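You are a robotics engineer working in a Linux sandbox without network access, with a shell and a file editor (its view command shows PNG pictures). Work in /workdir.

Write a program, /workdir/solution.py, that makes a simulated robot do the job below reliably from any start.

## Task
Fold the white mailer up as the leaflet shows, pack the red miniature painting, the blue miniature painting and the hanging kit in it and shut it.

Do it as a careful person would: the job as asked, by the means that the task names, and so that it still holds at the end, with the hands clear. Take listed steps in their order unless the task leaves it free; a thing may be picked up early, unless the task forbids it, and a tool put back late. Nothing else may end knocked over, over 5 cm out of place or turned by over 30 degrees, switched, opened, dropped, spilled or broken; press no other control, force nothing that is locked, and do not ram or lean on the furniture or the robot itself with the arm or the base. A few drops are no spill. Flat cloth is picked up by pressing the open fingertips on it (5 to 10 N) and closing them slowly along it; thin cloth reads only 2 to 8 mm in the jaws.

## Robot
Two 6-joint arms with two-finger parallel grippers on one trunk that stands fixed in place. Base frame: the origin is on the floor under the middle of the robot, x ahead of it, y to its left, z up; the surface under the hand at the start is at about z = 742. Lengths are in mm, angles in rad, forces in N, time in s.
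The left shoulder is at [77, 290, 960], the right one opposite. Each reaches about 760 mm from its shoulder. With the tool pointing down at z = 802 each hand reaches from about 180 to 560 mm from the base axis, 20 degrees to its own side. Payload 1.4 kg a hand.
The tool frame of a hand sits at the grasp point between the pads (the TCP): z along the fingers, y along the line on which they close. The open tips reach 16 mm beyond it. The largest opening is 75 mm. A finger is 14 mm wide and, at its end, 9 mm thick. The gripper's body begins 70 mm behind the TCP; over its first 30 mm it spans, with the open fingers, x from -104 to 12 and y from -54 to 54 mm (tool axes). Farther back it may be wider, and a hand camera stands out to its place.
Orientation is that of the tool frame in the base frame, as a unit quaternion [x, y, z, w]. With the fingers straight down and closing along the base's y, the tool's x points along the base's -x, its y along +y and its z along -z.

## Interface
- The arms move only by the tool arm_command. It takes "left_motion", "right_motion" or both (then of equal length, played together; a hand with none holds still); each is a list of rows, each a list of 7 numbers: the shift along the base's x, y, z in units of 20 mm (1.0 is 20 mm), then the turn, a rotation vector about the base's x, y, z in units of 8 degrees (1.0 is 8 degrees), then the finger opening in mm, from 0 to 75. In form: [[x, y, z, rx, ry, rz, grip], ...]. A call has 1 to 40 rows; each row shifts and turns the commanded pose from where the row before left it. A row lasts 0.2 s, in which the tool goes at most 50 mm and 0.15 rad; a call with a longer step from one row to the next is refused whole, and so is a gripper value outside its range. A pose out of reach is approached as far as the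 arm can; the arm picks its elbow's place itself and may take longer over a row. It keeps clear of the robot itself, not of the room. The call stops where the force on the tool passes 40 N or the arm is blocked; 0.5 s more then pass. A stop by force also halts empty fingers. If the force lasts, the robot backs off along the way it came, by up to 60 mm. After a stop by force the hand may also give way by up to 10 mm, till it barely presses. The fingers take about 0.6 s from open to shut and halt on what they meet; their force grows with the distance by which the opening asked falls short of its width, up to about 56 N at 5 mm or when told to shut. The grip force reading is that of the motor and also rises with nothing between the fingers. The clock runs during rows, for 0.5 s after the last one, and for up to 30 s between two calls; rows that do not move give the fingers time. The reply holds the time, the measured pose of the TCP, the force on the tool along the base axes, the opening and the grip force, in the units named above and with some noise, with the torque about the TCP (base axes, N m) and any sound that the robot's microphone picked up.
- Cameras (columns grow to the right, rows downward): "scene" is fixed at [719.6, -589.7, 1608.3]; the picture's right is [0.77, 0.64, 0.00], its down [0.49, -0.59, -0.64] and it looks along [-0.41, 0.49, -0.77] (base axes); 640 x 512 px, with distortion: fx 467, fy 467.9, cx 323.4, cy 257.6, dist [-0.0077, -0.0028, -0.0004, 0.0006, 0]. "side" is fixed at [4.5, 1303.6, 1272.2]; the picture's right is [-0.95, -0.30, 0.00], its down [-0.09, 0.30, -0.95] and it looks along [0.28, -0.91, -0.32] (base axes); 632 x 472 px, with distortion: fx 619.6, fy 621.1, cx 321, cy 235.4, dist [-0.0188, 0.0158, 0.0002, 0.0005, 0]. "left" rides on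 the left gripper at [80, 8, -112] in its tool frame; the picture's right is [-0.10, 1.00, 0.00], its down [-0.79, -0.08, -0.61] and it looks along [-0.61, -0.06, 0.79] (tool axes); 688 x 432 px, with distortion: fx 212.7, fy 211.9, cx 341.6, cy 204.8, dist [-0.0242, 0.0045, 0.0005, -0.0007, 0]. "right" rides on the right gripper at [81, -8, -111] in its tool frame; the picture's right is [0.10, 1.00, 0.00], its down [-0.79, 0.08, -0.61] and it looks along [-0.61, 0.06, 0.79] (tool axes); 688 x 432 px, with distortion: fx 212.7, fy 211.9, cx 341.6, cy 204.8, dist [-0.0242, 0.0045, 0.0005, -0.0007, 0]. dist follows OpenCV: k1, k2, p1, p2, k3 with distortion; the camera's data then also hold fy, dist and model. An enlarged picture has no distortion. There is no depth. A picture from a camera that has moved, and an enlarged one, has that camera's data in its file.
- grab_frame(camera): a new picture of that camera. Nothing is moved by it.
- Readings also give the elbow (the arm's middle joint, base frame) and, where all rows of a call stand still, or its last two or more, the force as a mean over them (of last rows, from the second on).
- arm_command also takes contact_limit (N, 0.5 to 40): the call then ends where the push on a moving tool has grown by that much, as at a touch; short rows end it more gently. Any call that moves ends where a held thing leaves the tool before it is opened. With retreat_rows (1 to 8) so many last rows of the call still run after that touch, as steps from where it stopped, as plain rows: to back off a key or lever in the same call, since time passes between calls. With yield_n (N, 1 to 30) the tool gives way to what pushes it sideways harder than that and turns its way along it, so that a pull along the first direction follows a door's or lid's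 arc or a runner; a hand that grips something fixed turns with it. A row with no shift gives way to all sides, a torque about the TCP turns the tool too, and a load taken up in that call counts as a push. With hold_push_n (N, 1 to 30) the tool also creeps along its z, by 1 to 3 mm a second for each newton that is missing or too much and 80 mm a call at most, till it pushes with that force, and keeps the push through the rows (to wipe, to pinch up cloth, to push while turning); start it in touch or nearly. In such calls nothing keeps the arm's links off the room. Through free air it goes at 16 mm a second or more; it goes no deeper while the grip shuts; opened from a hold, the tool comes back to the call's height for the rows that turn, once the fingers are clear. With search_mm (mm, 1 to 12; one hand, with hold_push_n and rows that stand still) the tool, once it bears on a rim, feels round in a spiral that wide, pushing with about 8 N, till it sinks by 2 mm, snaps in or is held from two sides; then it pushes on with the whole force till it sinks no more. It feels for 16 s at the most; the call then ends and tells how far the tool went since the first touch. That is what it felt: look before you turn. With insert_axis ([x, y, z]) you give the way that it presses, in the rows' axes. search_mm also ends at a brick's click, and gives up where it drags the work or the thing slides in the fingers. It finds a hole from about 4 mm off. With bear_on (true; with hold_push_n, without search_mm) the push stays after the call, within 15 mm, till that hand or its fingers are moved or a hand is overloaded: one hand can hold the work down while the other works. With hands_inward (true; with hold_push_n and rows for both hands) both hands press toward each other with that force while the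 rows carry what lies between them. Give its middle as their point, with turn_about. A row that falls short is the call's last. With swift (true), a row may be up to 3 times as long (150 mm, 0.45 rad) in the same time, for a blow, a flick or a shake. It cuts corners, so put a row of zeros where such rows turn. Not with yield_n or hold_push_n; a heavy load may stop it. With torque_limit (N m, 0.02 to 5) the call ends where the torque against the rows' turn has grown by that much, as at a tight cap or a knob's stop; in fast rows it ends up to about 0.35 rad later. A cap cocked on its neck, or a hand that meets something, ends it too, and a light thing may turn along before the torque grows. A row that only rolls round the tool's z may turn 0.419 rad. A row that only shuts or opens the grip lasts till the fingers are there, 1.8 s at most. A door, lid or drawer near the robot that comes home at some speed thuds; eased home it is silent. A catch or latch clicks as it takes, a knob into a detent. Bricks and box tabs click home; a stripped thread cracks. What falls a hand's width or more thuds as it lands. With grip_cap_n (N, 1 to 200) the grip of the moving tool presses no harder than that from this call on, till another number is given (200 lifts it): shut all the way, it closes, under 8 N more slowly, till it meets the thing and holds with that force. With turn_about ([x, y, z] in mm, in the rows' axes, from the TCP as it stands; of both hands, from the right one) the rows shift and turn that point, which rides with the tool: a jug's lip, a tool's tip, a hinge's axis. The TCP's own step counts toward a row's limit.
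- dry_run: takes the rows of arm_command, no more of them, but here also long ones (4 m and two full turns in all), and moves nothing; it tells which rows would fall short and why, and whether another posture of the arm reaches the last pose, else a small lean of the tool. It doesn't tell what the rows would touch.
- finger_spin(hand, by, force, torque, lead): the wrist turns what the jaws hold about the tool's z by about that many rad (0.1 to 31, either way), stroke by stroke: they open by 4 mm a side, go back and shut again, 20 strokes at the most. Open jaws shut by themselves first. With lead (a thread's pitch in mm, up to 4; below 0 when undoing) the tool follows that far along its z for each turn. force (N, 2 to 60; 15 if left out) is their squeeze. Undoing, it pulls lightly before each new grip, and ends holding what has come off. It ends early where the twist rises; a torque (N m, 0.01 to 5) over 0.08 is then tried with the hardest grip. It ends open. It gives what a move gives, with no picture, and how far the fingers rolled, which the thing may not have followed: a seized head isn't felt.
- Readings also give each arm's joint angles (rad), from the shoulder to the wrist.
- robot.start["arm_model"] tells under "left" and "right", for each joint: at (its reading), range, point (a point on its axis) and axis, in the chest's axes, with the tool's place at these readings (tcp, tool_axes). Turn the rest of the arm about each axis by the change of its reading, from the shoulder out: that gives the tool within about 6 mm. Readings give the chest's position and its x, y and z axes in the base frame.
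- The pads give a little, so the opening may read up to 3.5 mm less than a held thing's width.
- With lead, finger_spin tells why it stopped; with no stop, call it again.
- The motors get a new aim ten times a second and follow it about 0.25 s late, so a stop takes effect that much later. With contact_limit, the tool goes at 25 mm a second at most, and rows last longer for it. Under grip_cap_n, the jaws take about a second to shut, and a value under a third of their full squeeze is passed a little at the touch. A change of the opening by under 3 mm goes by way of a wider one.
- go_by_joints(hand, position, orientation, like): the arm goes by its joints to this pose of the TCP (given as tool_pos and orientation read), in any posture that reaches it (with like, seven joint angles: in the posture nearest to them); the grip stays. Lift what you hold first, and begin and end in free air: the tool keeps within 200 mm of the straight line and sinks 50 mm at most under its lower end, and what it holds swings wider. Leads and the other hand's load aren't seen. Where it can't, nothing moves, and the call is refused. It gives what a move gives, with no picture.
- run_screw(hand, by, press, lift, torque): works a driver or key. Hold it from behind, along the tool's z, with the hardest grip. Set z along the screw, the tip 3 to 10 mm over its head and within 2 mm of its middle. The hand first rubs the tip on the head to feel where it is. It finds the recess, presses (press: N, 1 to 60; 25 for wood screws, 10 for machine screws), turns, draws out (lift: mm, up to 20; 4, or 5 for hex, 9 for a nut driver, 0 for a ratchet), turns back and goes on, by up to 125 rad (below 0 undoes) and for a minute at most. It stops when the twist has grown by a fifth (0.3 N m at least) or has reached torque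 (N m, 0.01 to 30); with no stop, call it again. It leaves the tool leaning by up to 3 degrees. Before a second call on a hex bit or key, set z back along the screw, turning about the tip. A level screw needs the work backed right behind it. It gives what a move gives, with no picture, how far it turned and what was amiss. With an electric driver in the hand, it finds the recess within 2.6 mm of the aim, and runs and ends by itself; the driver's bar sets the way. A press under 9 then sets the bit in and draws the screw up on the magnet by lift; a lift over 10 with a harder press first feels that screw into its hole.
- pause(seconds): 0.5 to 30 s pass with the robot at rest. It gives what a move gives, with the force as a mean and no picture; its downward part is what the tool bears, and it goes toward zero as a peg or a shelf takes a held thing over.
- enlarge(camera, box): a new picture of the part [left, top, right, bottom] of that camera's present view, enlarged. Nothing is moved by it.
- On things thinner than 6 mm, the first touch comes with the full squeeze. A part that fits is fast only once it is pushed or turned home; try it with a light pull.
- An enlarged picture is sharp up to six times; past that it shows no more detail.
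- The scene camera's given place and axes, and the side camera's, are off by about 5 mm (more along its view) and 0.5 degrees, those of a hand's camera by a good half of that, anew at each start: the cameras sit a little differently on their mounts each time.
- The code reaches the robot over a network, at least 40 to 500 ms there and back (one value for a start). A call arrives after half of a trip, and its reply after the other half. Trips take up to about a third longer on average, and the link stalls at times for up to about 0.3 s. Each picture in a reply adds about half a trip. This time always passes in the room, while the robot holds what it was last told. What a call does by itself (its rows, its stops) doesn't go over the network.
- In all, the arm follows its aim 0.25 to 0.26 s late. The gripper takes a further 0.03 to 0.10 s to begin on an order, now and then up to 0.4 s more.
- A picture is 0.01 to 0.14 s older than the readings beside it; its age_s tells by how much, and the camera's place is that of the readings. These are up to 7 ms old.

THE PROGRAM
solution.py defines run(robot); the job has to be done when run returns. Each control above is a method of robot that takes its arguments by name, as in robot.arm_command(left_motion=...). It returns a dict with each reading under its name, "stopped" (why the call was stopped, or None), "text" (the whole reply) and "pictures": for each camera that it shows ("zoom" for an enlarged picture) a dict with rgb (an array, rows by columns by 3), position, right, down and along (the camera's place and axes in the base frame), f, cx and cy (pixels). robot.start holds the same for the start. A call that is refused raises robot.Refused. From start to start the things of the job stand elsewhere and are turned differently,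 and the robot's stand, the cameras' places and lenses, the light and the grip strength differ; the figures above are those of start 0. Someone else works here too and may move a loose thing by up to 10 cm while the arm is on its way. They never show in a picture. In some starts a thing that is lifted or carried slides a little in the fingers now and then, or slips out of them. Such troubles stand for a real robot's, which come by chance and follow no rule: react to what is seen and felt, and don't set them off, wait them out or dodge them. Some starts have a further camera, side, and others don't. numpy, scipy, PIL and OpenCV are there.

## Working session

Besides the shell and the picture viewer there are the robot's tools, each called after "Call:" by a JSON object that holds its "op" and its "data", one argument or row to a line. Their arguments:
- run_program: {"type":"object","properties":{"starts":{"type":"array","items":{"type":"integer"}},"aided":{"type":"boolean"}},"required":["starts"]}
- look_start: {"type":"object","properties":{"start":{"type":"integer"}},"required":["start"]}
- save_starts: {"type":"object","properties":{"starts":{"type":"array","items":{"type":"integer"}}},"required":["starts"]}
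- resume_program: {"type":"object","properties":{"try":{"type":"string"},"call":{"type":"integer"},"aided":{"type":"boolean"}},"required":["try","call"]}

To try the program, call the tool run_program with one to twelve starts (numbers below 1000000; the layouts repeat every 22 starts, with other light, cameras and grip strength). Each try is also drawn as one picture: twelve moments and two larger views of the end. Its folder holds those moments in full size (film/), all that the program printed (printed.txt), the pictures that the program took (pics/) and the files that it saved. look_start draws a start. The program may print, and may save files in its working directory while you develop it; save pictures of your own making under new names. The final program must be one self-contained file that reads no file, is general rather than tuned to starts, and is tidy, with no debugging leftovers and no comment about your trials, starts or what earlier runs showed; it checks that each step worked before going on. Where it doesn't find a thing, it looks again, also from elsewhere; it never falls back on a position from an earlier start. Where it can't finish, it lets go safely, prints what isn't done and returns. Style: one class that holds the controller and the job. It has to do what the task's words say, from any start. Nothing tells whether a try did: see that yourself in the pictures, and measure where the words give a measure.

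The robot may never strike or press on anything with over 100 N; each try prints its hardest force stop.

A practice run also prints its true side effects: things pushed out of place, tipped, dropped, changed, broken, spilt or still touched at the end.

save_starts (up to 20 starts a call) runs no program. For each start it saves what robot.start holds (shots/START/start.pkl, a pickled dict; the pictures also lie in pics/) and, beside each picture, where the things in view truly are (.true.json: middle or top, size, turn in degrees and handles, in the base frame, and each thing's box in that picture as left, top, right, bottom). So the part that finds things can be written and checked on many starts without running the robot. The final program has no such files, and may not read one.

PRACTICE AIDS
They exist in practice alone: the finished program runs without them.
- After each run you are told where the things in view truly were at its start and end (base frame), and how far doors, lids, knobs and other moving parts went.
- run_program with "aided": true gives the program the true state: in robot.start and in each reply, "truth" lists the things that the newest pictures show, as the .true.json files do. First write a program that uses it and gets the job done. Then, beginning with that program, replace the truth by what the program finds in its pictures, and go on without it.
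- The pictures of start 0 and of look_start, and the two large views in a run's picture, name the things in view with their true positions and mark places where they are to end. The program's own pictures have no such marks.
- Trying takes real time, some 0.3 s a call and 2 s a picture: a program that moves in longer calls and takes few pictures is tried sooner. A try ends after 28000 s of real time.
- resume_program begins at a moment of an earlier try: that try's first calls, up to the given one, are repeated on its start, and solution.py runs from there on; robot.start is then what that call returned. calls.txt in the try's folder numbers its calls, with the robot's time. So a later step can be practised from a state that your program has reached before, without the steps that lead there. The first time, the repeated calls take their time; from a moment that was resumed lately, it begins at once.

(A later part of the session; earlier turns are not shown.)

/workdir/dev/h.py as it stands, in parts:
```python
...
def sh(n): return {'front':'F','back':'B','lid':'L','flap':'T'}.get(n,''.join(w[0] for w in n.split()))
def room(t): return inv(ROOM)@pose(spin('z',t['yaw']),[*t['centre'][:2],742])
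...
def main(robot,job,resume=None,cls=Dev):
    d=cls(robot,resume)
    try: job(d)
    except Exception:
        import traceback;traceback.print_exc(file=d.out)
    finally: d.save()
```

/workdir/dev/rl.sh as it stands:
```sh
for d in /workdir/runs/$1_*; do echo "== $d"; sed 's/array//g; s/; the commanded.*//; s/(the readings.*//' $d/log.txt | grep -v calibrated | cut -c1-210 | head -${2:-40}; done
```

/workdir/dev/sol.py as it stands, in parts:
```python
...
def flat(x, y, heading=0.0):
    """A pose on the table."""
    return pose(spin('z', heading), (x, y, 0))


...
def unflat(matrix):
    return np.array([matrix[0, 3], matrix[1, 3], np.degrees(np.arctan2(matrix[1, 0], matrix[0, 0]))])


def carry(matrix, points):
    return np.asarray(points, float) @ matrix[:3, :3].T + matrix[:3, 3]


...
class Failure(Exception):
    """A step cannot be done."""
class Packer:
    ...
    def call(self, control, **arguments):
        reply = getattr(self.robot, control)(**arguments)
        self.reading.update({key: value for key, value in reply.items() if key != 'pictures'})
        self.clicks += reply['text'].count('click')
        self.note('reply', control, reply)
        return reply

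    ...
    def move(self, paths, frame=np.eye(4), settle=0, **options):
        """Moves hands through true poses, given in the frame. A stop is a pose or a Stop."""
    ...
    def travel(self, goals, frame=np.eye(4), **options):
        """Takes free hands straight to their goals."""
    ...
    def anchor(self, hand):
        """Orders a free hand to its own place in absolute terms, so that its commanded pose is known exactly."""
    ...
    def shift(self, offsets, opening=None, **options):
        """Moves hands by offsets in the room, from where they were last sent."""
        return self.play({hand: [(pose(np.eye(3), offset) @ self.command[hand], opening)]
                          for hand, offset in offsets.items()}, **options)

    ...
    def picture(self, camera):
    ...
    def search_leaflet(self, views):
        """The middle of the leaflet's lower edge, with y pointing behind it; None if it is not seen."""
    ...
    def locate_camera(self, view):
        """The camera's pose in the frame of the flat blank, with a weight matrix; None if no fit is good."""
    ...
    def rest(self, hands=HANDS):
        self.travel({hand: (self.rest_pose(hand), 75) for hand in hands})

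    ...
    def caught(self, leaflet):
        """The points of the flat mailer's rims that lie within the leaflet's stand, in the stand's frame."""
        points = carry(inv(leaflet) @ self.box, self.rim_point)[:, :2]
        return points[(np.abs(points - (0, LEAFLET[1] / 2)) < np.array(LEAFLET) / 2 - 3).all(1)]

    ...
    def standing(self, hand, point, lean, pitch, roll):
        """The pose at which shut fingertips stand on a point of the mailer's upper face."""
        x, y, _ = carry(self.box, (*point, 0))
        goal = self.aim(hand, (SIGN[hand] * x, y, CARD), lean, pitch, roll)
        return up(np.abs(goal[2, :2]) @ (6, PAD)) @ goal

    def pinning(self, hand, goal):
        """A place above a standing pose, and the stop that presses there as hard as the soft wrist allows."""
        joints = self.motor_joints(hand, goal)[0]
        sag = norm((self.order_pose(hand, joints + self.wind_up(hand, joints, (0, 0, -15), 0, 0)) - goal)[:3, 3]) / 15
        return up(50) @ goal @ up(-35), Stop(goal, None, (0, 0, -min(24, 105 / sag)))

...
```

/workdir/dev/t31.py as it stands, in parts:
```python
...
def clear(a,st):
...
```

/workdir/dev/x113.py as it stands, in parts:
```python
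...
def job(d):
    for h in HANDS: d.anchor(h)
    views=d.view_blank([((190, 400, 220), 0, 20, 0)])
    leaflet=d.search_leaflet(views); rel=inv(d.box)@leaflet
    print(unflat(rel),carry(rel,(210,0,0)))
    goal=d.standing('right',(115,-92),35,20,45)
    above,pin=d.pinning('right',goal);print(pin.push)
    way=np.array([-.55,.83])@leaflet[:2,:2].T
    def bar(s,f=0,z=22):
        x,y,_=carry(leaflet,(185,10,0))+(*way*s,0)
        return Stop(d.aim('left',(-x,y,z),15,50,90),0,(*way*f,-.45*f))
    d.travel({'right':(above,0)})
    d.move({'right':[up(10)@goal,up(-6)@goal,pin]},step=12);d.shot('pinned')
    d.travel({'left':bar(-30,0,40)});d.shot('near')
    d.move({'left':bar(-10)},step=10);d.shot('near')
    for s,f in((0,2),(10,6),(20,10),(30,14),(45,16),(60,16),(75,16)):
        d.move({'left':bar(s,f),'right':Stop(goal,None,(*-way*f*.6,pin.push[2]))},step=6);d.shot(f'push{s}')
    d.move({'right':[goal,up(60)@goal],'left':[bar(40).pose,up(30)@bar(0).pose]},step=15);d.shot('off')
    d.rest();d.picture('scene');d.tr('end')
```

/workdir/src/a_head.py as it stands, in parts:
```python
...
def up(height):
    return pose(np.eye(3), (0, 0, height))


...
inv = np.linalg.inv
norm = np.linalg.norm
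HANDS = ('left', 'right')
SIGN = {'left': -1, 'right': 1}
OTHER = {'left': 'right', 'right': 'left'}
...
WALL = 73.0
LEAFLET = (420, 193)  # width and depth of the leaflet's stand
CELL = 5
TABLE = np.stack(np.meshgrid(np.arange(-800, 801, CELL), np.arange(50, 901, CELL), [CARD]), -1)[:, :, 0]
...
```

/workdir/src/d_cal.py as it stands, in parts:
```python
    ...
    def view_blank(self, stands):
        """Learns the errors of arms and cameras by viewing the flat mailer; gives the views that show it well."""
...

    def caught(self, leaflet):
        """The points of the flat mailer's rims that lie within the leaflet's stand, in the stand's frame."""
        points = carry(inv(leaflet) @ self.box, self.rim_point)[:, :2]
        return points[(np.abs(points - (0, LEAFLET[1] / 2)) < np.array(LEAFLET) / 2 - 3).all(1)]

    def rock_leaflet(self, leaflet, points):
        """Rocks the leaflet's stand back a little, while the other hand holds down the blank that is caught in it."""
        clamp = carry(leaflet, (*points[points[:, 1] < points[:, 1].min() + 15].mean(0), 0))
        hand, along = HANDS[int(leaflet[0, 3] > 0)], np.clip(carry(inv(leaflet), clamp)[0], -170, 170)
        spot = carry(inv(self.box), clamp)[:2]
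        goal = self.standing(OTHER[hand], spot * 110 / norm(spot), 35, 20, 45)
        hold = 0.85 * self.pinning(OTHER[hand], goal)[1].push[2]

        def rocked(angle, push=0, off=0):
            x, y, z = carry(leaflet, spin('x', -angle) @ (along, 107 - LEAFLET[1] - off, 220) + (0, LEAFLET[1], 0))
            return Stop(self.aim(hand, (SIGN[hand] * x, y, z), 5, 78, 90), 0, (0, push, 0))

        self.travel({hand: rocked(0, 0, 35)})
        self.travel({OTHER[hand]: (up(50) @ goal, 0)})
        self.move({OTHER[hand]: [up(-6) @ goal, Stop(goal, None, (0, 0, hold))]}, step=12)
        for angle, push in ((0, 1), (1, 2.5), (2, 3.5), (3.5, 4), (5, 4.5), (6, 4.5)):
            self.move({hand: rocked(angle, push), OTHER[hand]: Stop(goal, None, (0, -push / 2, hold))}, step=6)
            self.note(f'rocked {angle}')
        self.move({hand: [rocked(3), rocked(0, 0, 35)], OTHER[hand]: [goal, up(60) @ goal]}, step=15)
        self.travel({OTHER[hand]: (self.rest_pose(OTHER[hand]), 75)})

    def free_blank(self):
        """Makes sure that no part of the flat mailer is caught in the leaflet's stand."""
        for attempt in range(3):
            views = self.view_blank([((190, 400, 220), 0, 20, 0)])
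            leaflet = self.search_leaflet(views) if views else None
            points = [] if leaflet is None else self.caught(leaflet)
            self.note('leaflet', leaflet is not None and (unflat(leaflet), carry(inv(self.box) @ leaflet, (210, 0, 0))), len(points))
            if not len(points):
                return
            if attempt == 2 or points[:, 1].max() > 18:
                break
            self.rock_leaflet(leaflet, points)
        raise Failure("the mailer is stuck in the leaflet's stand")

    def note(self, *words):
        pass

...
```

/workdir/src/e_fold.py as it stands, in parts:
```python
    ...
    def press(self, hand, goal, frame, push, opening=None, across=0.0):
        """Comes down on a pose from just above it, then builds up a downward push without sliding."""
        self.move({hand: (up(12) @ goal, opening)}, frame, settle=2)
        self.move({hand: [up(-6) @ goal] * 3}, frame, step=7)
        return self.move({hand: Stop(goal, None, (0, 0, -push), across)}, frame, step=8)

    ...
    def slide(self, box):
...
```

Call:
{"op": "run_program", "data": {
  "starts": [194,40],
  "aided": true
}}

```text
start 194: the program ran to its end; ended at 316 s after 74 calls; force stops 0; side effects: none; picture: runs/117_start194/film.png
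truly, at the start (base frame, mm): white mailer middle [414.0, 9.0, 743.0], turned -85.0 degrees; red miniature painting middle [258.0, 377.0, 750.0], turned 145.0 degrees; white mailer inside top [418.0, 10.0, 745.0], turned -85.0 degrees; blue miniature painting middle [290.0, 258.0, 750.0], turned 162.0 degrees; hanging kit middle [423.0, -422.0, 750.0], turned -80.0 degrees; white mailer left front ear middle [313.0, 116.0, 744.0], turned to 0.3 degrees (shut 90.0, open 0.0); white mailer right front ear middle [333.0, -113.0, 744.0], turned to 0.3 degrees (shut 90.0, open 0.0); white mailer left wall top middle [399.0, 179.0, 744.0], turned to -0.0 degrees (shut 90.0, open 0.0); white mailer left outer wall middle [403.0, 139.0, 744.0], turned to 0.1 degrees (shut 90.0, open 0.0); white mailer left inner wall middle [396.0, 218.0, 744.0], turned to 0.1 degrees (shut 90.0, open 0.0); white mailer front wall middle [321.0, 1.0, 744.0], turned to 0.1 degrees (shut 90.0, open 0.0); white mailer right outer wall middle [425.0, -120.0, 744.0], turned to 0.0 degrees (shut 90.0, open 0.0); white mailer right wall top middle [429.0, -160.0, 744.0], turned to 0.1 degrees (shut 90.0, open 0.0); white mailer right inner wall middle [432.0, -199.0, 744.0], turned to 0.2 degrees (shut 90.0, open 0.0); white mailer left back ear middle [495.0, 132.0, 744.0], turned to 0.4 degrees (shut 90.0, open 0.0); white mailer right back ear middle [515.0, -97.0, 744.0], turned to 0.4 degrees (shut 90.0, open 0.0)
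truly, at the end (base frame, mm): white mailer middle [414.0, 9.0, 743.0], turned -85.0 degrees; red miniature painting middle [258.0, 377.0, 750.0], turned 145.0 degrees; white mailer inside top [418.0, 10.0, 745.0], turned -85.0 degrees; blue miniature painting middle [290.0, 258.0, 750.0], turned 162.0 degrees; hanging kit middle [423.0, -422.0, 750.0], turned -80.0 degrees; white mailer left wall top middle [399.0, 179.0, 744.0], turned to -0.0 degrees (shut 90.0, open 0.0); white mailer left inner wall middle [396.0, 218.0, 744.0], turned to 0.1 degrees (shut 90.0, open 0.0); white mailer left outer wall middle [403.0, 139.0, 744.0], turned to 0.1 degrees (shut 90.0, open 0.0); white mailer right inner wall middle [432.0, -199.0, 744.0], turned to 0.2 degrees (shut 90.0, open 0.0); white mailer right wall top middle [429.0, -160.0, 744.0], turned to 0.1 degrees (shut 90.0, open 0.0); white mailer right outer wall middle [425.0, -120.0, 744.0], turned to 0.0 degrees (shut 90.0, open 0.0); white mailer right front ear middle [333.0, -113.0, 744.0], turned to 0.3 degrees (shut 90.0, open 0.0); white mailer left front ear middle [313.0, 116.0, 744.0], turned to 0.3 degrees (shut 90.0, open 0.0); white mailer left back ear middle [495.0, 132.0, 744.0], turned to 0.4 degrees (shut 90.0, open 0.0); white mailer right back ear middle [515.0, -97.0, 744.0], turned to 0.4 degrees (shut 90.0, open 0.0); white mailer left lid wing middle [587.0, 134.0, 747.0], turned to -0.9 degrees (shut 90.0, open 0.0)
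truly, parts that move: white mailer left front ear turns from 90 (shut) to 0 (open) degrees: 0.3 at the start, 0.3 to 0.3 on the way, 0.3 at the end; white mailer right front ear turns from 90 (shut) to 0 (open) degrees: 0.3 at the start, 0.3 to 0.3 on the way, 0.3 at the end; white mailer left wall top turns from 90 (shut) to 0 (open) degrees: -0 at the start, -0 to -0 on the way, -0 at the end; white mailer left outer wall turns from 90 (shut) to 0 (open) degrees: 0.1 at the start, 0.1 to 0.1 on the way, 0.1 at the end; white mailer left inner wall turns from 90 (shut) to 0 (open) degrees: 0.1 at the start, 0.1 to 0.1 on the way, 0.1 at the end; white mailer front wall turns from 90 (shut) to 0 (open) degrees: 0.1 at the start, 0.1 to 0.1 on the way, 0.1 at the end; white mailer right outer wall turns from 90 (shut) to 0 (open) degrees: 0 at the start, 0 to 0 on the way, 0 at the end; white mailer right wall top turns from 90 (shut) to 0 (open) degrees: 0.1 at the start, 0.1 to 0.1 on the way, 0.1 at the end

start 40: the program ran to its end; ended at 285 s after 74 calls; force stops 0; side effects: none; picture: runs/117_start40/film.png
truly, at the start (base frame, mm): white mailer middle [411.0, 9.0, 744.0], turned -86.0 degrees; red miniature painting middle [258.0, 377.0, 750.0], turned 145.0 degrees; white mailer inside top [415.0, 9.0, 745.0], turned -86.0 degrees; blue miniature painting middle [290.0, 258.0, 750.0], turned 162.0 degrees; hanging kit middle [423.0, -422.0, 750.0], turned -80.0 degrees; white mailer right front ear middle [329.0, -113.0, 744.0], turned to 0.3 degrees (shut 90.0, open 0.0); white mailer right outer wall middle [421.0, -121.0, 744.0], turned to 0.0 degrees (shut 90.0, open 0.0); white mailer front wall middle [319.0,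 2.0, 744.0], turned to 0.1 degrees (shut 90.0, open 0.0); white mailer left front ear middle [311.0, 117.0, 744.0], turned to 0.4 degrees (shut 90.0, open 0.0); white mailer right wall top middle [424.0, -160.0, 744.0], turned to 0.0 degrees (shut 90.0, open 0.0); white mailer left wall top middle [399.0, 178.0, 744.0], turned to -0.0 degrees (shut 90.0, open 0.0); white mailer right inner wall middle [427.0, -200.0, 744.0], turned to 0.1 degrees (shut 90.0, open 0.0); white mailer left inner wall middle [396.0, 217.0, 744.0], turned to 0.0 degrees (shut 90.0, open 0.0); white mailer left outer wall middle [402.0, 139.0, 744.0], turned to 0.2 degrees (shut 90.0, open 0.0); white mailer right back ear middle [511.0, -99.0, 744.0], turned to 0.4 degrees (shut 90.0, open 0.0); white mailer left back ear middle [494.0, 131.0, 744.0], turned to 0.5 degrees (shut 90.0, open 0.0)
truly, at the end (base frame, mm): white mailer middle [411.0, 9.0, 744.0], turned -86.0 degrees; red miniature painting middle [258.0, 377.0, 750.0], turned 145.0 degrees; white mailer inside top [415.0, 9.0, 745.0], turned -86.0 degrees; blue miniature painting middle [290.0, 258.0, 750.0], turned 162.0 degrees; hanging kit middle [423.0, -422.0, 750.0], turned -80.0 degrees; white mailer left wall top middle [399.0, 178.0, 744.0], turned to -0.0 degrees (shut 90.0, open 0.0); white mailer left inner wall middle [396.0, 217.0, 744.0], turned to 0.0 degrees (shut 90.0, open 0.0); white mailer left outer wall middle [402.0, 139.0, 744.0], turned to 0.2 degrees (shut 90.0, open 0.0); white mailer right inner wall middle [427.0, -200.0, 744.0], turned to 0.1 degrees (shut 90.0, open 0.0); white mailer right wall top middle [424.0, -160.0, 744.0], turned to 0.0 degrees (shut 90.0, open 0.0); white mailer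 right outer wall middle [421.0, -121.0, 744.0], turned to 0.0 degrees (shut 90.0, open 0.0); white mailer left front ear middle [311.0, 117.0, 744.0], turned to 0.4 degrees (shut 90.0, open 0.0); white mailer right front ear middle [329.0, -113.0, 744.0], turned to 0.3 degrees (shut 90.0, open 0.0); white mailer left back ear middle [494.0, 131.0, 744.0], turned to 0.5 degrees (shut 90.0, open 0.0); white mailer right back ear middle [511.0, -99.0, 744.0], turned to 0.4 degrees (shut 90.0, open 0.0); white mailer left lid wing middle [586.0, 131.0, 747.0], turned to -0.9 degrees (shut 90.0, open 0.0)
truly, parts that move: white mailer right front ear turns from 90 (shut) to 0 (open) degrees: 0.3 at the start, 0.3 to 0.3 on the way, 0.3 at the end; white mailer right outer wall turns from 90 (shut) to 0 (open) degrees: 0 at the start, 0 to 0 on the way, 0 at the end; white mailer front wall turns from 90 (shut) to 0 (open) degrees: 0.1 at the start, 0.1 to 0.1 on the way, 0.1 at the end; white mailer left front ear turns from 90 (shut) to 0 (open) degrees: 0.4 at the start, 0.4 to 0.4 on the way, 0.4 at the end; white mailer right wall top turns from 90 (shut) to 0 (open) degrees: 0 at the start, 0 to 0 on the way, 0 at the end; white mailer left wall top turns from 90 (shut) to 0 (open) degrees: -0 at the start, -0 to -0 on the way, -0 at the end; white mailer right inner wall turns from 90 (shut) to 0 (open) degrees: 0.1 at the start, 0.1 to 0.1 on the way, 0.1 at the end; white mailer left inner wall turns from 90 (shut) to 0 (open) degrees: 0 at the start, 0 to 0 on the way, 0 at the end
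```

```bash
cd /workdir; bash dev/rl.sh 117
```

```text
== /workdir/runs/117_start194
8.4 leaf [-377.7  613.6   -4.4] box [ -9. 414.   5.] [-134.4  203.1] 2 {'lfe': 0.3, 'lw': -0.9}
43.6 leaf [-377.7  613.3   -4.5] box [ -9. 414.   5.] [-134.6  202.6] 3 {'lfe': 0.3, 'lw': -0.9}
78.2 leaf [-378.   613.4   -4.4] box [ -9. 414.   5.] [-134.5  203. ] 2 {'lfe': 0.3, 'lw': -0.9}
112.7 leaf [-378.1  613.    -4.4] box [ -9. 414.   5.] [-134.6  202.7] 3 {'lfe': 0.3, 'lw': -0.9}
147.4 leaf [-378.   613.1   -4.5] box [ -9. 414.   5.] [-134.7  202.6] 3 {'lfe': 0.3, 'lw': -0.9}
182.0 leaf [-377.2  613.9   -4.5] box [ -9. 414.   5.] [-134.4  202.7] 3 {'lfe': 0.3, 'lw': -0.9}
216.5 leaf [-378.1  612.7   -4.3] box [ -9. 414.   5.] [-134.5  203. ] 2 {'lfe': 0.3, 'lw': -0.9}
251.9 leaf [-377.3  613.3   -4.4] box [ -9. 414.   5.] [-134.4  202.8] 3 {'lfe': 0.3, 'lw': -0.9}
287.1 leaf [-378.2  613.1   -4.5] box [ -9. 414.   5.] [-134.7  202.6] 3 {'lfe': 0.3, 'lw': -0.9}
== /workdir/runs/117_start40
6.1 leaf [-372.6  614.4   -4.8] box [ -9. 411.   4.] [-134.7  203.6] 2 {'lfe': 0.4, 'lw': -0.9}
38.1 leaf [-373.1  613.9   -5. ] box [ -9. 411.   4.] [-135.1  203.1] 2 {'lfe': 0.4, 'lw': -0.9}
69.2 leaf [-372.8  614.4   -4.9] box [ -9. 411.   4.] [-134.8  203.3] 2 {'lfe': 0.4, 'lw': -0.9}
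100.7 leaf [-372.6  613.1   -4.9] box [ -9. 411.   4.] [-134.9  203. ] 3 {'lfe': 0.4, 'lw': -0.9}
132.6 leaf [-373.4  613.3   -4.9] box [ -9. 411.   4.] [-134.9  203. ] 3 {'lfe': 0.4, 'lw': -0.9}
164.5 leaf [-373.2  613.8   -5. ] box [ -9. 411.   4.] [-135.   202.9] 3 {'lfe': 0.4, 'lw': -0.9}
195.4 leaf [-373.2  613.3   -4.8] box [ -9. 411.   4.] [-134.9  203.3] 2 {'lfe': 0.4, 'lw': -0.9}
226.8 leaf [-372.8  613.6   -5. ] box [ -9. 411.   4.] [-135.1  202.8] 3 {'lfe': 0.4, 'lw': -0.9}
258.2 leaf [-372.7  613.4   -5. ] box [ -9. 411.   4.] [-135.   202.8] 3 {'lfe': 0.4, 'lw': -0.9}
```

```bash
cd /workdir; python3 - <<'E'
s=open('dev/x113.py').read()
i=s.index("    goal=d.standing('right'")
s=s[:i]+'''    goal=d.standing('right',(50,20),35,20,45)
    above,pin=d.pinning('right',goal)
    d.travel({'right':(above,0)})
    d.move({'right':[up(10)@goal,up(-6)@goal,Stop(goal,None,(3,0,-8))]},step=12)
    for k in range(11):
        d.call('pause',seconds=25)
        v=d.picture('left');f=d.locate_camera(v)
        if not f: print('no fit');continue
        v=dict(v,pose=d.box@f[0]);leaflet=d.search_leaflet([v]);rel=inv(d.box)@leaflet
        print(d.reading['time'],'leaf',unflat(d.tb@rel),'box',unflat(d.tb),carry(rel,(210,0,0))[:2],len(d.caught(leaflet)),{sh(k):v for k,v in d.tang.items() if abs(v)>.15 and k in('lid','left wing','left front ear')})
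    d.move({'right':[goal,up(60)@goal]},step=15);d.rest()
'''
open('dev/x118.py','w').write(s)
E
cp dev/x118.py solution.py
```

```text
(no output)
```

Call:
{"op": "run_program", "data": {
  "starts": [194],
  "aided": true
}}

```text
start 194: the program ran to its end; ended at 324 s after 36 calls; force stops 0; side effects: none; picture: runs/118_start194/film.png
truly, at the start (base frame, mm): white mailer middle [414.0, 9.0, 743.0], turned -85.0 degrees; red miniature painting middle [258.0, 377.0, 750.0], turned 145.0 degrees; white mailer inside top [418.0, 10.0, 745.0], turned -85.0 degrees; blue miniature painting middle [290.0, 258.0, 750.0], turned 162.0 degrees; hanging kit middle [423.0, -422.0, 750.0], turned -80.0 degrees; white mailer left front ear middle [313.0, 116.0, 744.0], turned to 0.3 degrees (shut 90.0, open 0.0); white mailer right front ear middle [333.0, -113.0, 744.0], turned to 0.3 degrees (shut 90.0, open 0.0); white mailer left wall top middle [399.0, 179.0, 744.0], turned to -0.0 degrees (shut 90.0, open 0.0); white mailer left outer wall middle [403.0, 139.0, 744.0], turned to 0.1 degrees (shut 90.0, open 0.0); white mailer left inner wall middle [396.0, 218.0, 744.0], turned to 0.1 degrees (shut 90.0, open 0.0); white mailer front wall middle [321.0, 1.0, 744.0], turned to 0.1 degrees (shut 90.0, open 0.0); white mailer right outer wall middle [425.0, -120.0, 744.0], turned to 0.0 degrees (shut 90.0, open 0.0); white mailer right wall top middle [429.0, -160.0, 744.0], turned to 0.1 degrees (shut 90.0, open 0.0); white mailer right inner wall middle [432.0, -199.0, 744.0], turned to 0.2 degrees (shut 90.0, open 0.0); white mailer left back ear middle [495.0, 132.0, 744.0], turned to 0.4 degrees (shut 90.0, open 0.0); white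 mailer right back ear middle [515.0, -97.0, 744.0], turned to 0.4 degrees (shut 90.0, open 0.0)
truly, at the end (base frame, mm): white mailer middle [420.0, 13.0, 744.0], turned -85.0 degrees; red miniature painting middle [258.0, 377.0, 750.0], turned 145.0 degrees; white mailer inside top [424.0, 13.0, 745.0], turned -85.0 degrees; blue miniature painting middle [290.0, 258.0, 750.0], turned 162.0 degrees; hanging kit middle [423.0, -422.0, 750.0], turned -80.0 degrees; white mailer left inner wall middle [404.0, 221.0, 744.0], turned to 0.0 degrees (shut 90.0, open 0.0); white mailer left wall top middle [407.0, 182.0, 744.0], turned to -0.1 degrees (shut 90.0, open 0.0); white mailer right inner wall middle [437.0, -195.0, 744.0], turned to 0.1 degrees (shut 90.0, open 0.0); white mailer left outer wall middle [410.0, 143.0, 744.0], turned to 0.0 degrees (shut 90.0, open 0.0); white mailer right wall top middle [434.0, -156.0, 744.0], turned to 0.0 degrees (shut 90.0, open 0.0); white mailer left front ear middle [320.0, 121.0, 744.0], turned to 0.2 degrees (shut 90.0, open 0.0); white mailer right front ear middle [338.0, -109.0, 744.0], turned to 0.2 degrees (shut 90.0, open 0.0); white mailer right outer wall middle [430.0, -117.0, 743.0], turned to 0.0 degrees (shut 90.0, open 0.0); white mailer left back ear middle [502.0, 135.0, 744.0], turned to 0.3 degrees (shut 90.0, open 0.0); white mailer right back ear middle [521.0, -95.0, 744.0], turned to 0.2 degrees (shut 90.0, open 0.0); white mailer left lid wing middle [595.0, 136.0, 746.0], turned to 1.7 degrees (shut 90.0, open 0.0)
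truly, parts that move: white mailer left front ear turns from 90 (shut) to 0 (open) degrees: 0.3 at the start, 0.2 to 0.3 on the way, 0.2 at the end; white mailer right front ear turns from 90 (shut) to 0 (open) degrees: 0.3 at the start, 0.2 to 0.3 on the way, 0.2 at the end; white mailer left wall top turns from 90 (shut) to 0 (open) degrees: -0 at the start, -0.1 to -0 on the way, -0.1 at the end; white mailer left outer wall turns from 90 (shut) to 0 (open) degrees: 0.1 at the start, 0 to 0.1 on the way, 0 at the end; white mailer left inner wall turns from 90 (shut) to 0 (open) degrees: 0.1 at the start, 0 to 0.1 on the way, 0 at the end; white mailer front wall turns from 90 (shut) to 0 (open) degrees: 0.1 at the start, 0 to 0.1 on the way, 0 at the end; white mailer right outer wall turns from 90 (shut) to 0 (open) degrees: 0 at the start, 0 to 0 on the way, 0 at the end; white mailer right wall top turns from 90 (shut) to 0 (open) degrees: 0.1 at the start, 0 to 0.1 on the way, 0 at the end
```

```bash
cd /workdir; bash dev/rl.sh 118
```

```text
== /workdir/runs/118_start194
[-340.4  243.9  -11.4] [-134.5  202.6    0. ]
43.2 leaf [-373.4  625.7   -8.1] box [-12. 417.   5.] [-137.3  192. ] 5 {'lfe': 0.3, 'lw': -0.9, 'L': 2.9}
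70.4 leaf [-374.2  621.4   -8.8] box [-12. 417.   5.] [-139.1  185. ] 6 {'lfe': 0.3, 'lw': -0.9, 'L': 2.1}
97.6 leaf [-375.   618.1   -9.2] box [-12. 418.   5.] [-140.5  179.5] 7 {'lfe': 0.3, 'lw': -0.9, 'L': 1.4}
125.0 leaf [-373.7  620.1  -10.5] box [-12. 419.   4.] [-143.5  173.2] 8 {'lfe': 0.3, 'lw': -0.9, 'L': 0.7}
152.3 leaf [-373.6  620.1  -10.5] box [-12. 419.   4.] [-143.3  173.3] 8 {'lfe': 0.3, 'lw': -0.9, 'L': 0.6}
179.7 leaf [-373.4  620.1  -10.5] box [-12. 419.   4.] [-143.2  173.2] 8 {'lfe': 0.3, 'lw': -0.9, 'L': 0.6}
206.9 leaf [-376.8  614.8   -9.5] box [-12. 420.   5.] [-143.2  173.3] 8 {'lfe': 0.3, 'lw': -0.9, 'L': 0.6}
234.3 leaf [-376.9  614.9   -9.6] box [-12. 420.   5.] [-143.3  173.2] 8 {'lfe': 0.3, 'lw': -0.9, 'L': 0.6}
261.6 leaf [-376.9  614.9   -9.6] box [-12. 420.   5.] [-143.2  173.2] 8 {'lfe': 0.3, 'lw': -0.9, 'L': 0.6}
289.0 leaf [-376.8  615.    -9.6] box [-12. 420.   5.] [-143.2  173.1] 8 {'lfe': 0.3, 'lw': -0.9, 'L': 0.5}
316.2 leaf [-376.4  614.9   -9.5] box [-12. 420.   5.] [-142.8  173.2] 8 {'lfe': 0.3, 'lw': -0.9, 'L': 0.5}
```

```bash
cd /workdir; grep -n "    def " src/e_fold.py src/e_goods.py | cut -c1-150; grep -n "def press" -A14 src/e_fold.py; grep -n "def drag" -A40 src/e_fold.py | cut -c1-170 | head -70
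```

```text
src/e_fold.py:5:    def sided(hand, x, y, heading=0.0):
src/e_fold.py:9:    def press(self, hand, goal, frame, push, opening=None, across=0.0):
src/e_fold.py:15:    def standing(self, hand, point, lean, pitch, roll):
src/e_fold.py:21:    def pinning(self, hand, goal):
src/e_fold.py:27:    def card(self, bend, names=PANELS):
src/e_fold.py:37:    def on_side(outer, rolled, along, off):
src/e_fold.py:43:    def finger(self, hand, place, push, lean, pitch, roll):
src/e_fold.py:49:    def behind(self, hand, angle, normal, axial, *stance):
src/e_fold.py:54:    def on_front(self, hand, lean, pitch, roll, radius=42, tilt=0, push=(0, 0)):
src/e_fold.py:60:    def behind_back(self, angle, lean, normal, axial):
src/e_fold.py:67:    def lifting(self, hand, side, *stance):
src/e_fold.py:69:        def at(x, z, lean=-3, push=(0, 0)):
src/e_fold.py:72:        def placed(along, stops):
src/e_fold.py:86:    def plan_front(self, tried):
src/e_fold.py:112:    def lift_front(self, hand, flick, stroke, above, pin):
src/e_fold.py:130:    def shove(self):
src/e_fold.py:137:    def slide(self, box):
src/e_fold.py:150:    def raise_front(self):
src/e_fold.py:171:    def route(self, goal):
src/e_fold.py:179:    def has_card(self, hand):
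src/e_fold.py:182:    def pinch_front(self, hand, pitch, roll):
src/e_fold.py:188:    def pull(self, hand, pitch, roll, route, lean):
src/e_fold.py:194:    def release_front(self, hand, pitch, roll, lean):
src/e_fold.py:198:    def drag(self, goal, last, hands, keep):
src/e_fold.py:207:            def length(stance):
src/e_fold.py:232:    def fold_back(self):
src/e_fold.py:236:        def tilted(tilt, lean, normal=0):
src/e_fold.py:239:        def left(x, z, lean, pitch=0):
src/e_fold.py:267:    def fold_front(self):
src/e_fold.py:287:    def stand_walls(self):
src/e_fold.py:302:    def touch(self, hand, point, normal, push, lean, pitch=0.0, roll=0.0, opening=0.0, finger=0):
src/e_fold.py:312:    def on_panel(self, hand, name, bend, x, y, off, push, *stance, face=-1):
src/e_fold.py:318:    def on_wall(self, hand, angle):
src/e_fold.py:322:    def grab_front(self, hand, place):
src/e_fold.py:345:    def bear_down(self, hand):
src/e_fold.py:348:    def let_go(self, hand):
src/e_fold.py:352:    def fold_back_ear(self, hand):
src/e_fold.py:358:        def at(angle, off=0, force=1):
src/e_fold.py:376:    def fold_front_ear(self, hand):
src/e_fold.py:381:        def at(angle, force, off=0, lift=0):
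src/e_fold.py:403:    def tuck_ears(self, hand):
src/e_fold.py:414:    def nudge_back(self, hand):
src/e_fold.py:419:        def at(angle, off=0, push=0, x=122):
src/e_fold.py:428:    def roll_side(self, hand):
src/e_fold.py:430:        def on(outer, rolled, along, lean, opening=0, force=0, drag=0, off=0):
src/e_fold.py:464:    def lock_side(self, hand):
src/e_fold.py:466:        def at(z):
src/e_fold.py:485:    def seat_side(self, hand):
src/e_fold.py:494:    def double_wall(self, hand):
src/e_fold.py:514:    def fold_ends(self):
src/e_goods.py:4:    def grasp(self, hand, turn, lean):
src/e_goods.py:8:    def elbow_room(self, hand, goal, card):
src/e_goods.py:18:    def best_grasp(self, hand, place, leans, card):
src/e_goods.py:23:    def seek(self, names):
src/e_goods.py:38:    def take(self, hand, name, grasp):
src/e_goods.py:50:    def pick(self, name, packing):
src/e_goods.py:83:    def holds(self):
src/e_goods.py:87:    def lay(self, goal):
src/e_goods.py:95:    def parking(self, hand, name, grasp):
src/e_goods.py:115:    def park(self):
src/e_goods.py:123:    def clear_table(self):
src/e_goods.py:134:    def lies_inside(self, hand, name, layer):
src/e_goods.py:141:    def pack(self, name, layer):
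9:    def press(self, hand, goal, frame, push, opening=None, across=0.0):
10-        """Comes down on a pose from just above it, then builds up a downward push without sliding."""
11-        self.move({hand: (up(12) @ goal, opening)}, frame, settle=2)
12-        self.move({hand: [up(-6) @ goal] * 3}, frame, step=7)
13-        return self.move({hand: Stop(goal, None, (0, 0, -push), across)}, frame, step=8)
14-
15-    def standing(self, hand, point, lean, pitch, roll):
16-        """The pose at which shut fingertips stand on a point of the mailer's upper face."""
17-        x, y, _ = carry(self.box, (*point, 0))
18-        goal = self.aim(hand, (SIGN[hand] * x, y, CARD), lean, pitch, roll)
19-        return up(np.abs(goal[2, :2]) @ (6, PAD)) @ goal
20-
21-    def pinning(self, hand, goal):
22-        """A place above a standing pose, and the stop that presses there as hard as the soft wrist allows."""
23-        joints = self.motor_joints(hand, goal)[0]
198:    def drag(self, goal, last, hands, keep):
199-        """Brings the mailer to a goal in as many grips as it takes. With `keep`, the last grip stays."""
200-        for _ in range(8):
201-            if not keep and self.lies_at(goal, 20, 8):
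202-                return
203-            if self.bend['front'] < 40:
204-                self.raise_front()
205-            route, lean = self.route(np.array(goal, float)), np.clip(88 - self.bend['front'], 0, 20)
206-
207-            def length(stance):
208-                return len(list(itertools.takewhile(lambda place: min(
209-                    self.margin(stance[0], place @ self.on_front(stance[0], lean, *stance[1:], radius).pose, 45)
210-                    for radius in (42, 115)) > 8, route)))
211-
212-            stances = [last] + list(itertools.product(hands, (0, 15, -15, 30), (180, 0)))
213-            stance = last if length(last) == len(route) else max(stances, key=length)
214-            hand, count = stance[0], length(stance)
215-            self.note('drag', stance, count, len(route))
216-            if not count:
217-                break
218-            self.travel({OTHER[hand]: self.aim(OTHER[hand], (420, 300, 230), 0, 0, 20)})
219-            self.pinch_front(*stance)
220-            if self.has_card(hand):
221-                self.pull(*stance, route[:count], lean)
222-                self.bend['front'] = 90 - lean
223-            if keep and stance == last and count == len(route) and self.has_card(hand):
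224-                self.look({}, [OTHER[hand]])
225-                arrived, self.box = self.lies_at(goal, 14, 7), route[-1]
226-                if arrived:
227-                    return
228-            self.release_front(*stance, lean)
229-            self.recheck('front')
230-        raise Failure('the mailer could not be turned')
231-
232-    def fold_back(self):
233-        """The right hand holds the front wall throughout; the lid points to the left."""
234-        crease = self.box @ flat(0, 56.5, -90)
235-
236-        def tilted(tilt, lean, normal=0):
237-            return self.on_front('right', lean, 30, 0, 42, tilt, polar(normal, tilt + 90))
238-
```

```bash
cd /workdir; sed -n 130,149p src/e_fold.py; python3 - <<'E'
s=open('dev/x113.py').read()
i=s.index("    goal=d.standing('right'")
s=s[:i]+'''    deep=carry(rel,(210,0,0))[0]>-100
    goal=d.standing('right',(112,-92) if deep else (50,20),35,20,45)
    above,pin=d.pinning('right',goal)
    d.travel({'right':(above,0)})
    d.move({'right':[up(10)@goal,up(-6)@goal,Stop(goal,None,(0,0,-6))]},step=12)
    def look():
        v=d.picture('left');f=d.locate_camera(v)
        if not f: print('no fit');return
        d.box=v['pose']@inv(f[0]);leaflet=d.search_leaflet([v]);rel=inv(d.box)@leaflet
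        L=d.things.get('leaflet')
        print(d.reading['time'],'leaf',unflat(d.tb@rel),'box',unflat(d.tb),carry(rel,(210,0,0))[:2],'true',L and carry(inv(d.tb)@room(L),(210,-96.5,0))[:2],len(d.caught(leaflet)),{sh(k):v for k,v in d.tang.items() if abs(v)>.15 and k in('lid','left wing')})
        return carry(rel,(210,0,0))[:2]
    old=None
    for k in range(16):
        d.call('pause',seconds=30)
        new=look()
        if not deep and old is not None and new is not None and norm(new-old)<1.5: break
        old=new
    if not deep:
        goal=d.standing('right',(0,110),35,20,45)
        d.shift({'right':(0,0,60)});d.travel({'right':(up(30)@goal,0)})
        way=d.box[:2,:2]@(35,0)
        d.move({'right':[up(-6)@goal,Stop(goal,None,(0,0,-9)),Stop(flat(*way)@goal,None,(4,0,-9))]},step=8);look()
        goal=flat(*way)@goal
    d.move({'right':[goal,up(60)@goal]},step=15);d.rest();look()
'''
open('dev/x119.py','w').write(s)
E
cp dev/x119.py solution.py
```

```text
    def shove(self):
        """Slides and turns the flat mailer toward a handier pose, with the fingertips of both hands standing on it."""
        x, y, heading = unflat(self.box)
        way = np.array([60 - x, max(415, self.brink + 165) - y])
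        way *= np.clip(norm(way), 30, 70) / norm(way)
        self.slide(flat(x + way[0], y + way[1], heading + np.clip(np.clip(heading, -120, 130) - heading, -25, 25)))

    def slide(self, box):
        starts = {hand: self.aim(hand, (SIGN[hand] * self.box[0, 3] + 80, self.box[1, 3], CARD + 4), 30, 10, 45)
                  for hand in HANDS}
        ends = {hand: box @ inv(self.box) @ start for hand, start in starts.items()}
        ways = {hand: (ends[hand] - starts[hand])[:2, 3] for hand in HANDS}
        self.travel({hand: (up(30) @ start, 0) for hand, start in starts.items()})
        self.move(starts, step=10)
        self.move({hand: [Stop(starts[hand], None, (0, 0, -6)), Stop(ends[hand], None, (*(way * 2.5 / norm(way)), -6))]
                   for hand, way in ways.items()}, step=10)
        self.move({hand: [end, up(40) @ end] for hand, end in ends.items()}, step=10)
        self.box = box
        self.note('shoved')
```

Call:
{"op": "run_program", "data": {
  "starts": [40,4],
  "aided": true
}}

```text
start 40: the program ran to its end; ended at 185 s after 30 calls; force stops 0; side effects: none; picture: runs/119_start40/film.png
truly, at the start (base frame, mm): white mailer middle [411.0, 9.0, 744.0], turned -86.0 degrees; red miniature painting middle [258.0, 377.0, 750.0], turned 145.0 degrees; white mailer inside top [415.0, 9.0, 745.0], turned -86.0 degrees; blue miniature painting middle [290.0, 258.0, 750.0], turned 162.0 degrees; hanging kit middle [423.0, -422.0, 750.0], turned -80.0 degrees; white mailer right front ear middle [329.0, -113.0, 744.0], turned to 0.3 degrees (shut 90.0, open 0.0); white mailer right outer wall middle [421.0, -121.0, 744.0], turned to 0.0 degrees (shut 90.0, open 0.0); white mailer front wall middle [319.0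, 2.0, 744.0], turned to 0.1 degrees (shut 90.0, open 0.0); white mailer left front ear middle [311.0, 117.0, 744.0], turned to 0.4 degrees (shut 90.0, open 0.0); white mailer right wall top middle [424.0, -160.0, 744.0], turned to 0.0 degrees (shut 90.0, open 0.0); white mailer left wall top middle [399.0, 178.0, 744.0], turned to -0.0 degrees (shut 90.0, open 0.0); white mailer right inner wall middle [427.0, -200.0, 744.0], turned to 0.1 degrees (shut 90.0, open 0.0); white mailer left inner wall middle [396.0, 217.0, 744.0], turned to 0.0 degrees (shut 90.0, open 0.0); white mailer left outer wall middle [402.0, 139.0, 744.0], turned to 0.2 degrees (shut 90.0, open 0.0); white mailer right back ear middle [511.0, -99.0, 744.0], turned to 0.4 degrees (shut 90.0, open 0.0); white mailer left back ear middle [494.0, 131.0, 744.0], turned to 0.5 degrees (shut 90.0, open 0.0)
truly, at the end (base frame, mm): white mailer middle [422.0, -9.0, 744.0], turned -88.0 degrees; red miniature painting middle [258.0, 377.0, 750.0], turned 145.0 degrees; white mailer inside top [426.0, -8.0, 745.0], turned -88.0 degrees; blue miniature painting middle [290.0, 258.0, 750.0], turned 162.0 degrees; hanging kit middle [423.0, -422.0, 750.0], turned -80.0 degrees; white mailer left inner wall middle [414.0, 200.0, 744.0], turned to 0.0 degrees (shut 90.0, open 0.0); white mailer right inner wall middle [430.0, -217.0, 744.0], turned to 0.0 degrees (shut 90.0, open 0.0); white mailer left wall top middle [416.0, 161.0, 743.0], turned to -0.0 degrees (shut 90.0, open 0.0); white mailer right wall top middle [428.0, -178.0, 743.0], turned to -0.0 degrees (shut 90.0, open 0.0); white mailer left outer wall middle [417.0, 121.0, 744.0], turned to -0.0 degrees (shut 90.0, open 0.0); white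 mailer right front ear middle [335.0, -127.0, 744.0], turned to 0.3 degrees (shut 90.0, open 0.0); white mailer right outer wall middle [427.0, -138.0, 743.0], turned to -0.0 degrees (shut 90.0, open 0.0); white mailer left front ear middle [326.0, 103.0, 744.0], turned to 0.3 degrees (shut 90.0, open 0.0); white mailer left back ear middle [509.0, 110.0, 744.0], turned to 0.4 degrees (shut 90.0, open 0.0); white mailer right back ear middle [518.0, -120.0, 744.0], turned to 0.3 degrees (shut 90.0, open 0.0); white mailer front wall middle [329.0, -12.0, 744.0], turned to 0.1 degrees (shut 90.0, open 0.0)
truly, parts that move: white mailer right front ear turns from 90 (shut) to 0 (open) degrees: 0.3 at the start, 0.3 to 0.3 on the way, 0.3 at the end; white mailer right outer wall turns from 90 (shut) to 0 (open) degrees: 0 at the start, 0 to 0.1 on the way, -0 at the end; white mailer front wall turns from 90 (shut) to 0 (open) degrees: 0.1 at the start, 0.1 to 0.1 on the way, 0.1 at the end; white mailer left front ear turns from 90 (shut) to 0 (open) degrees: 0.4 at the start, 0.3 to 0.4 on the way, 0.3 at the end; white mailer right wall top turns from 90 (shut) to 0 (open) degrees: 0 at the start, 0 to 0 on the way, -0 at the end; white mailer left wall top turns from 90 (shut) to 0 (open) degrees: -0 at the start, -0 to -0 on the way, -0 at the end; white mailer right inner wall turns from 90 (shut) to 0 (open) degrees: 0.1 at the start, 0 to 0.1 on the way, 0 at the end; white mailer left inner wall turns from 90 (shut) to 0 (open) degrees: 0 at the start, 0 to 0 on the way, 0 at the end

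start 4: the program ran to its end; ended at 528 s after 47 calls; force stops 1, the hardest at 40 N; side effects: miniature blue is still touched; art mailer leaflet is still touched; picture: runs/119_start4/film.png
truly, at the start (base frame, mm): white mailer middle [469.0, -7.0, 744.0], turned -89.0 degrees; red miniature painting middle [316.0, 238.0, 750.0], turned -133.0 degrees; white mailer inside top [473.0, -7.0, 745.0], turned -89.0 degrees; blue miniature painting middle [259.0, 93.0, 750.0], turned 147.0 degrees; hanging kit middle [468.0, -373.0, 750.0], turned 128.0 degrees; white mailer left front ear middle [376.0, 106.0, 744.0], turned to 0.5 degrees (shut 90.0, open 0.0); white mailer right front ear middle [379.0, -124.0, 743.0], turned to 0.3 degrees (shut 90.0, open 0.0); white mailer left wall top middle [466.0, 163.0, 744.0], turned to 0.4 degrees (shut 90.0, open 0.0); white mailer left inner wall middle [466.0, 202.0, 744.0], turned to 0.4 degrees (shut 90.0, open 0.0); white mailer left outer wall middle [467.0, 123.0, 744.0], turned to -0.0 degrees (shut 90.0, open 0.0); white mailer front wall middle [376.0, -9.0, 744.0], turned to 0.0 degrees (shut 90.0, open 0.0); white mailer right outer wall middle [471.0, -137.0, 743.0], turned to 0.1 degrees (shut 90.0, open 0.0); white mailer right wall top middle [472.0, -177.0, 743.0], turned to 0.0 degrees (shut 90.0, open 0.0); white mailer right inner wall middle [472.0, -216.0, 743.0], turned to 0.1 degrees (shut 90.0, open 0.0); white mailer left back ear middle [559.0, 109.0, 744.0], turned to 0.2 degrees (shut 90.0, open 0.0); white mailer right back ear middle [562.0, -121.0, 744.0], turned to 0.4 degrees (shut 90.0, open 0.0)
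truly, at the end (base frame, mm): white mailer middle [315.0, 4.0, 761.0], turned -52.0 degrees; red miniature painting middle [269.0, 200.0, 766.0], turned -142.0 degrees; white mailer inside top [318.0, 6.0, 763.0], turned -52.0 degrees; blue miniature painting middle [109.0, 58.0, 148.0], turned 29.0 degrees; hanging kit middle [468.0, -373.0, 750.0], turned 128.0 degrees; white mailer left lid wing middle [391.0, 200.0, 797.0], turned to 5.0 degrees (shut 90.0, open 0.0); leaflet middle [341.0, 373.0, 891.0], turned -53.0 degrees; white mailer tuck flap middle [526.0, 167.0, 814.0], turned to -0.3 degrees (shut 90.0, open 0.0); white mailer right inner wall middle [443.0, -161.0, 760.0], turned to 0.2 degrees (shut 90.0, open 0.0); white mailer lid middle [459.0, 115.0, 795.0], turned to 2.3 degrees (shut 90.0, open 0.0); white mailer right wall top middle [419.0, -130.0, 760.0], turned to 0.2 degrees (shut 90.0, open 0.0); white mailer right front ear middle [314.0, -143.0, 748.0], turned to -0.2 degrees (shut 90.0, open 0.0); white mailer left back ear middle [316.0, 150.0, 776.0], turned to 0.5 degrees (shut 90.0, open 0.0); white mailer right outer wall middle [395.0, -99.0, 761.0], turned to -0.4 degrees (shut 90.0, open 0.0); white mailer back wall middle [388.0, 60.0, 776.0], turned to 1.8 degrees (shut 90.0, open 0.0); white mailer right back ear middle [457.0, -32.0, 776.0], turned to -0.1 degrees (shut 90.0, open 0.0)
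truly, parts that move: white mailer left front ear turns from 90 (shut) to 0 (open) degrees: 0.5 at the start, 0.3 to 0.9 on the way, 0.5 at the end; white mailer right front ear turns from 90 (shut) to 0 (open) degrees: 0.3 at the start, -0.8 to 0.6 on the way, -0.2 at the end; white mailer left wall top turns from 90 (shut) to 0 (open) degrees: 0.4 at the start, 0.3 to 0.5 on the way, 0.4 at the end; white mailer left inner wall turns from 90 (shut) to 0 (open) degrees: 0.4 at the start, 0.2 to 0.5 on the way, 0.2 at the end; white mailer left outer wall turns from 90 (shut) to 0 (open) degrees: -0 at the start, -0.1 to 0.5 on the way, 0.5 at the end; white mailer front wall turns from 90 (shut) to 0 (open) degrees: 0 at the start, -1.6 to 0.6 on the way, 0.1 at the end; white mailer right outer wall turns from 90 (shut) to 0 (open) degrees: 0.1 at the start, -1.8 to 0.4 on the way, -0.4 at the end; white mailer right wall top turns from 90 (shut) to 0 (open) degrees: 0 at the start, -1.1 to 0.3 on the way, 0.2 at the end
```

```bash
cd /workdir; bash dev/rl.sh 119
```

```text
== /workdir/runs/119_start4
[-276.1  183.6   -0.3] [-66.1 182.7   0. ]
45.3 leaf [-289.3  611.1    9.6] box [  9. 478.   9.] [-63.8 180.3] true None 55 {}
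no fit
   !! 16 stopped (right hand): the force on the tool passed its limit at 40 N 
109.7 leaf [-301.1  379.3   36. ] box [  6. 455.  26.] [-102.4  103. ] true None 26 {}
141.9 leaf [268.2 962.   20.7] box [ 21. 404.  37.] [732.  238.6] true [-65.8 159.1] 0 {}
no fit
no fit
   !! 24 None ['heard: thud, thud']
no fit
no fit
no fit
no fit
no fit
no fit
no fit
no fit
no fit
no fit
no fit
== /workdir/runs/119_start40
[-341.   242.9  -10.8] [-134.7  203.6    0. ]
43.4 leaf [-369.3  626.3   -9.1] box [-11. 413.   4.] [-138.   190.3] true None 5 {'lw': -0.9, 'L': 2.8}
75.0 leaf [-370.6  622.3   -9.5] box [-11. 414.   4.] [-140.   183.9] true None 6 {'lw': -0.9, 'L': 1.8}
106.5 leaf [-372.3  617.9   -9.4] box [-12. 415.   4.] [-141.   178.8] true None 7 {'lw': -0.9, 'L': 1.3}
138.0 leaf [-371.7  620.4  -10.6] box [-12. 416.   3.] [-144.4  173.5] true None 8 {'lw': -0.9, 'L': 0.7}
169.4 leaf [-371.4  620.5  -10.6] box [-12. 416.   3.] [-144.1  173.5] true None 8 {'lw': -0.9, 'L': 0.6}
   !! 24 stopped in row 19 (right hand): the arm was blocked (hand on something outside)
177.5 leaf [-372.9  619.1  -10.5] box [  0. 428.   3.] [-158.2  161.4] true None 0 {'lw': 1.3}
184.5 leaf [-387.5  603.9  -18.1] box [  9. 422.   2.] [-192.7  123.4] true None 0 {'lw': 1.2}
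```

```bash
cd /workdir; cp src/d_cal.py dev/d_cal_V0.py.txt; python3 - <<'E'
src=open('src/d_cal.py').read()
i=src.index('    def caught(');j=src.index('    def note(self, *words):')
new='''    def caught(self, leaflet):
        """How far the flat mailer reaches into the leaflet's stand, from the stand's nearer end; 0 if it is clear."""
        points = carry(inv(leaflet) @ self.box, self.rim_point)[:, :2]
        inside = (np.abs(points - (0, LEAFLET[1] / 2)) < np.array(LEAFLET) / 2 - 3).all(1)
        return np.max(LEAFLET[0] / 2 - np.abs(points[inside, 0]), initial=0)

    def ease_out(self, leaflet):
        """Frees a tip of the blank that is pinched in a corner of the leaflet's stand.

        One hand holds the blank still for as long as the other sees the tip creep through the pinch. Then both
        draw it out sideways.
        """
        hand = HANDS[int(carry(inv(leaflet), self.box[:3, 3])[0] > 0)]
        spot = carry(inv(self.box), self.box[:3, 3] + (50 * SIGN[hand], 20, 0))[:2]
        goal, corners = self.standing(hand, spot, 35, 20, 45), []
        self.travel({hand: (up(50) @ goal, 0)})
        self.press(hand, goal, np.eye(4), 7)
        while len(corners) < 2 or len(corners) < 10 and norm(corners[-1] - corners[-2]) > 1.5:
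            stopped = self.call('pause', seconds=30)['stopped']
            view = self.picture(OTHER[hand])
            fit = self.locate_camera(view)
            seen = self.search_leaflet([dict(view, pose=self.box @ fit[0])]) if fit else None
            if stopped or seen is None or self.caught(seen) > SHALLOW:
                raise Failure("the mailer does not come out of the leaflet's stand")
            corners.append(carry(seen, (SIGN[hand] * LEAFLET[0] / 2, 0, 0)))
            self.note('creeping', carry(inv(self.box), corners[-1]), self.caught(seen))
        self.move({hand: [goal, up(50) @ goal]}, step=15)
        self.slide(flat(*leaflet[:2, :2] @ (55 * SIGN[hand], -25)) @ self.box)

    def free_blank(self):
        """Makes sure that no part of the flat mailer is caught in the leaflet's stand."""
        for attempt in range(3):
            views = self.view_blank([((190, 400, 220), 0, 20, 0)])
            leaflet = self.search_leaflet(views) if views else None
            depth = 0 if leaflet is None else self.caught(leaflet)
            self.note('leaflet', leaflet is not None and (unflat(leaflet), carry(inv(self.box) @ leaflet, (210, 0, 0))), depth)
            if not depth:
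                return
            if attempt == 2 or depth > SHALLOW:
                break
            self.ease_out(leaflet)
        raise Failure("the mailer is stuck in the leaflet's stand")

'''
open('src/d_cal.py','w').write(src[:i]+new+src[j:])
s=open('src/a_head.py').read()
a="LEAFLET = (420, 193)  # width and depth of the leaflet's stand\n"
assert a in s
open('src/a_head.py','w').write(s.replace(a,a+"SHALLOW = 22  # a blank that reaches farther into that stand cannot be eased out\n"))
E
(cd dev; python3 mk.py); cat > dev/x120.py <<'E'
import sys; sys.path.insert(0,'/workdir/dev')
from h import *
class D(Dev):
    REP=0;BLIND=1
    def tr(s,tag=''):
        L=s.things.get('leaflet')
        print(f'  [{s.reading["time"]:.0f}]',tag,'box',unflat(s.tb),L and unflat(room(L)@flat(0,-96.5)))
def run(robot): main(robot,job,cls=D)
def job(d):
    for h in HANDS: d.anchor(h)
    d.free_blank();d.tr('end')
E
cp dev/x120.py solution.py; grep -n "def route" -A8 src/e_fold.py
```

```text
171:    def route(self, goal):
172-        """Poses of the mailer on its way to a goal: it slides there, then turns with its front toward the robot."""
173-        start = unflat(self.box)
174-        count, turn = int(norm(goal[:2] - start[:2]) / 40) + 1, goal[2] - start[2]
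175-        slide = np.linspace(start, (*goal[:2], start[2]), count + 1)
176-        return [flat(*place) for place in np.r_[slide, np.linspace(slide[-1], slide[-1] + (0, 0, turn),
177-                                                                   int(abs(turn) / 6) + 2)[1:]]]
178-
179-    def has_card(self, hand):
```

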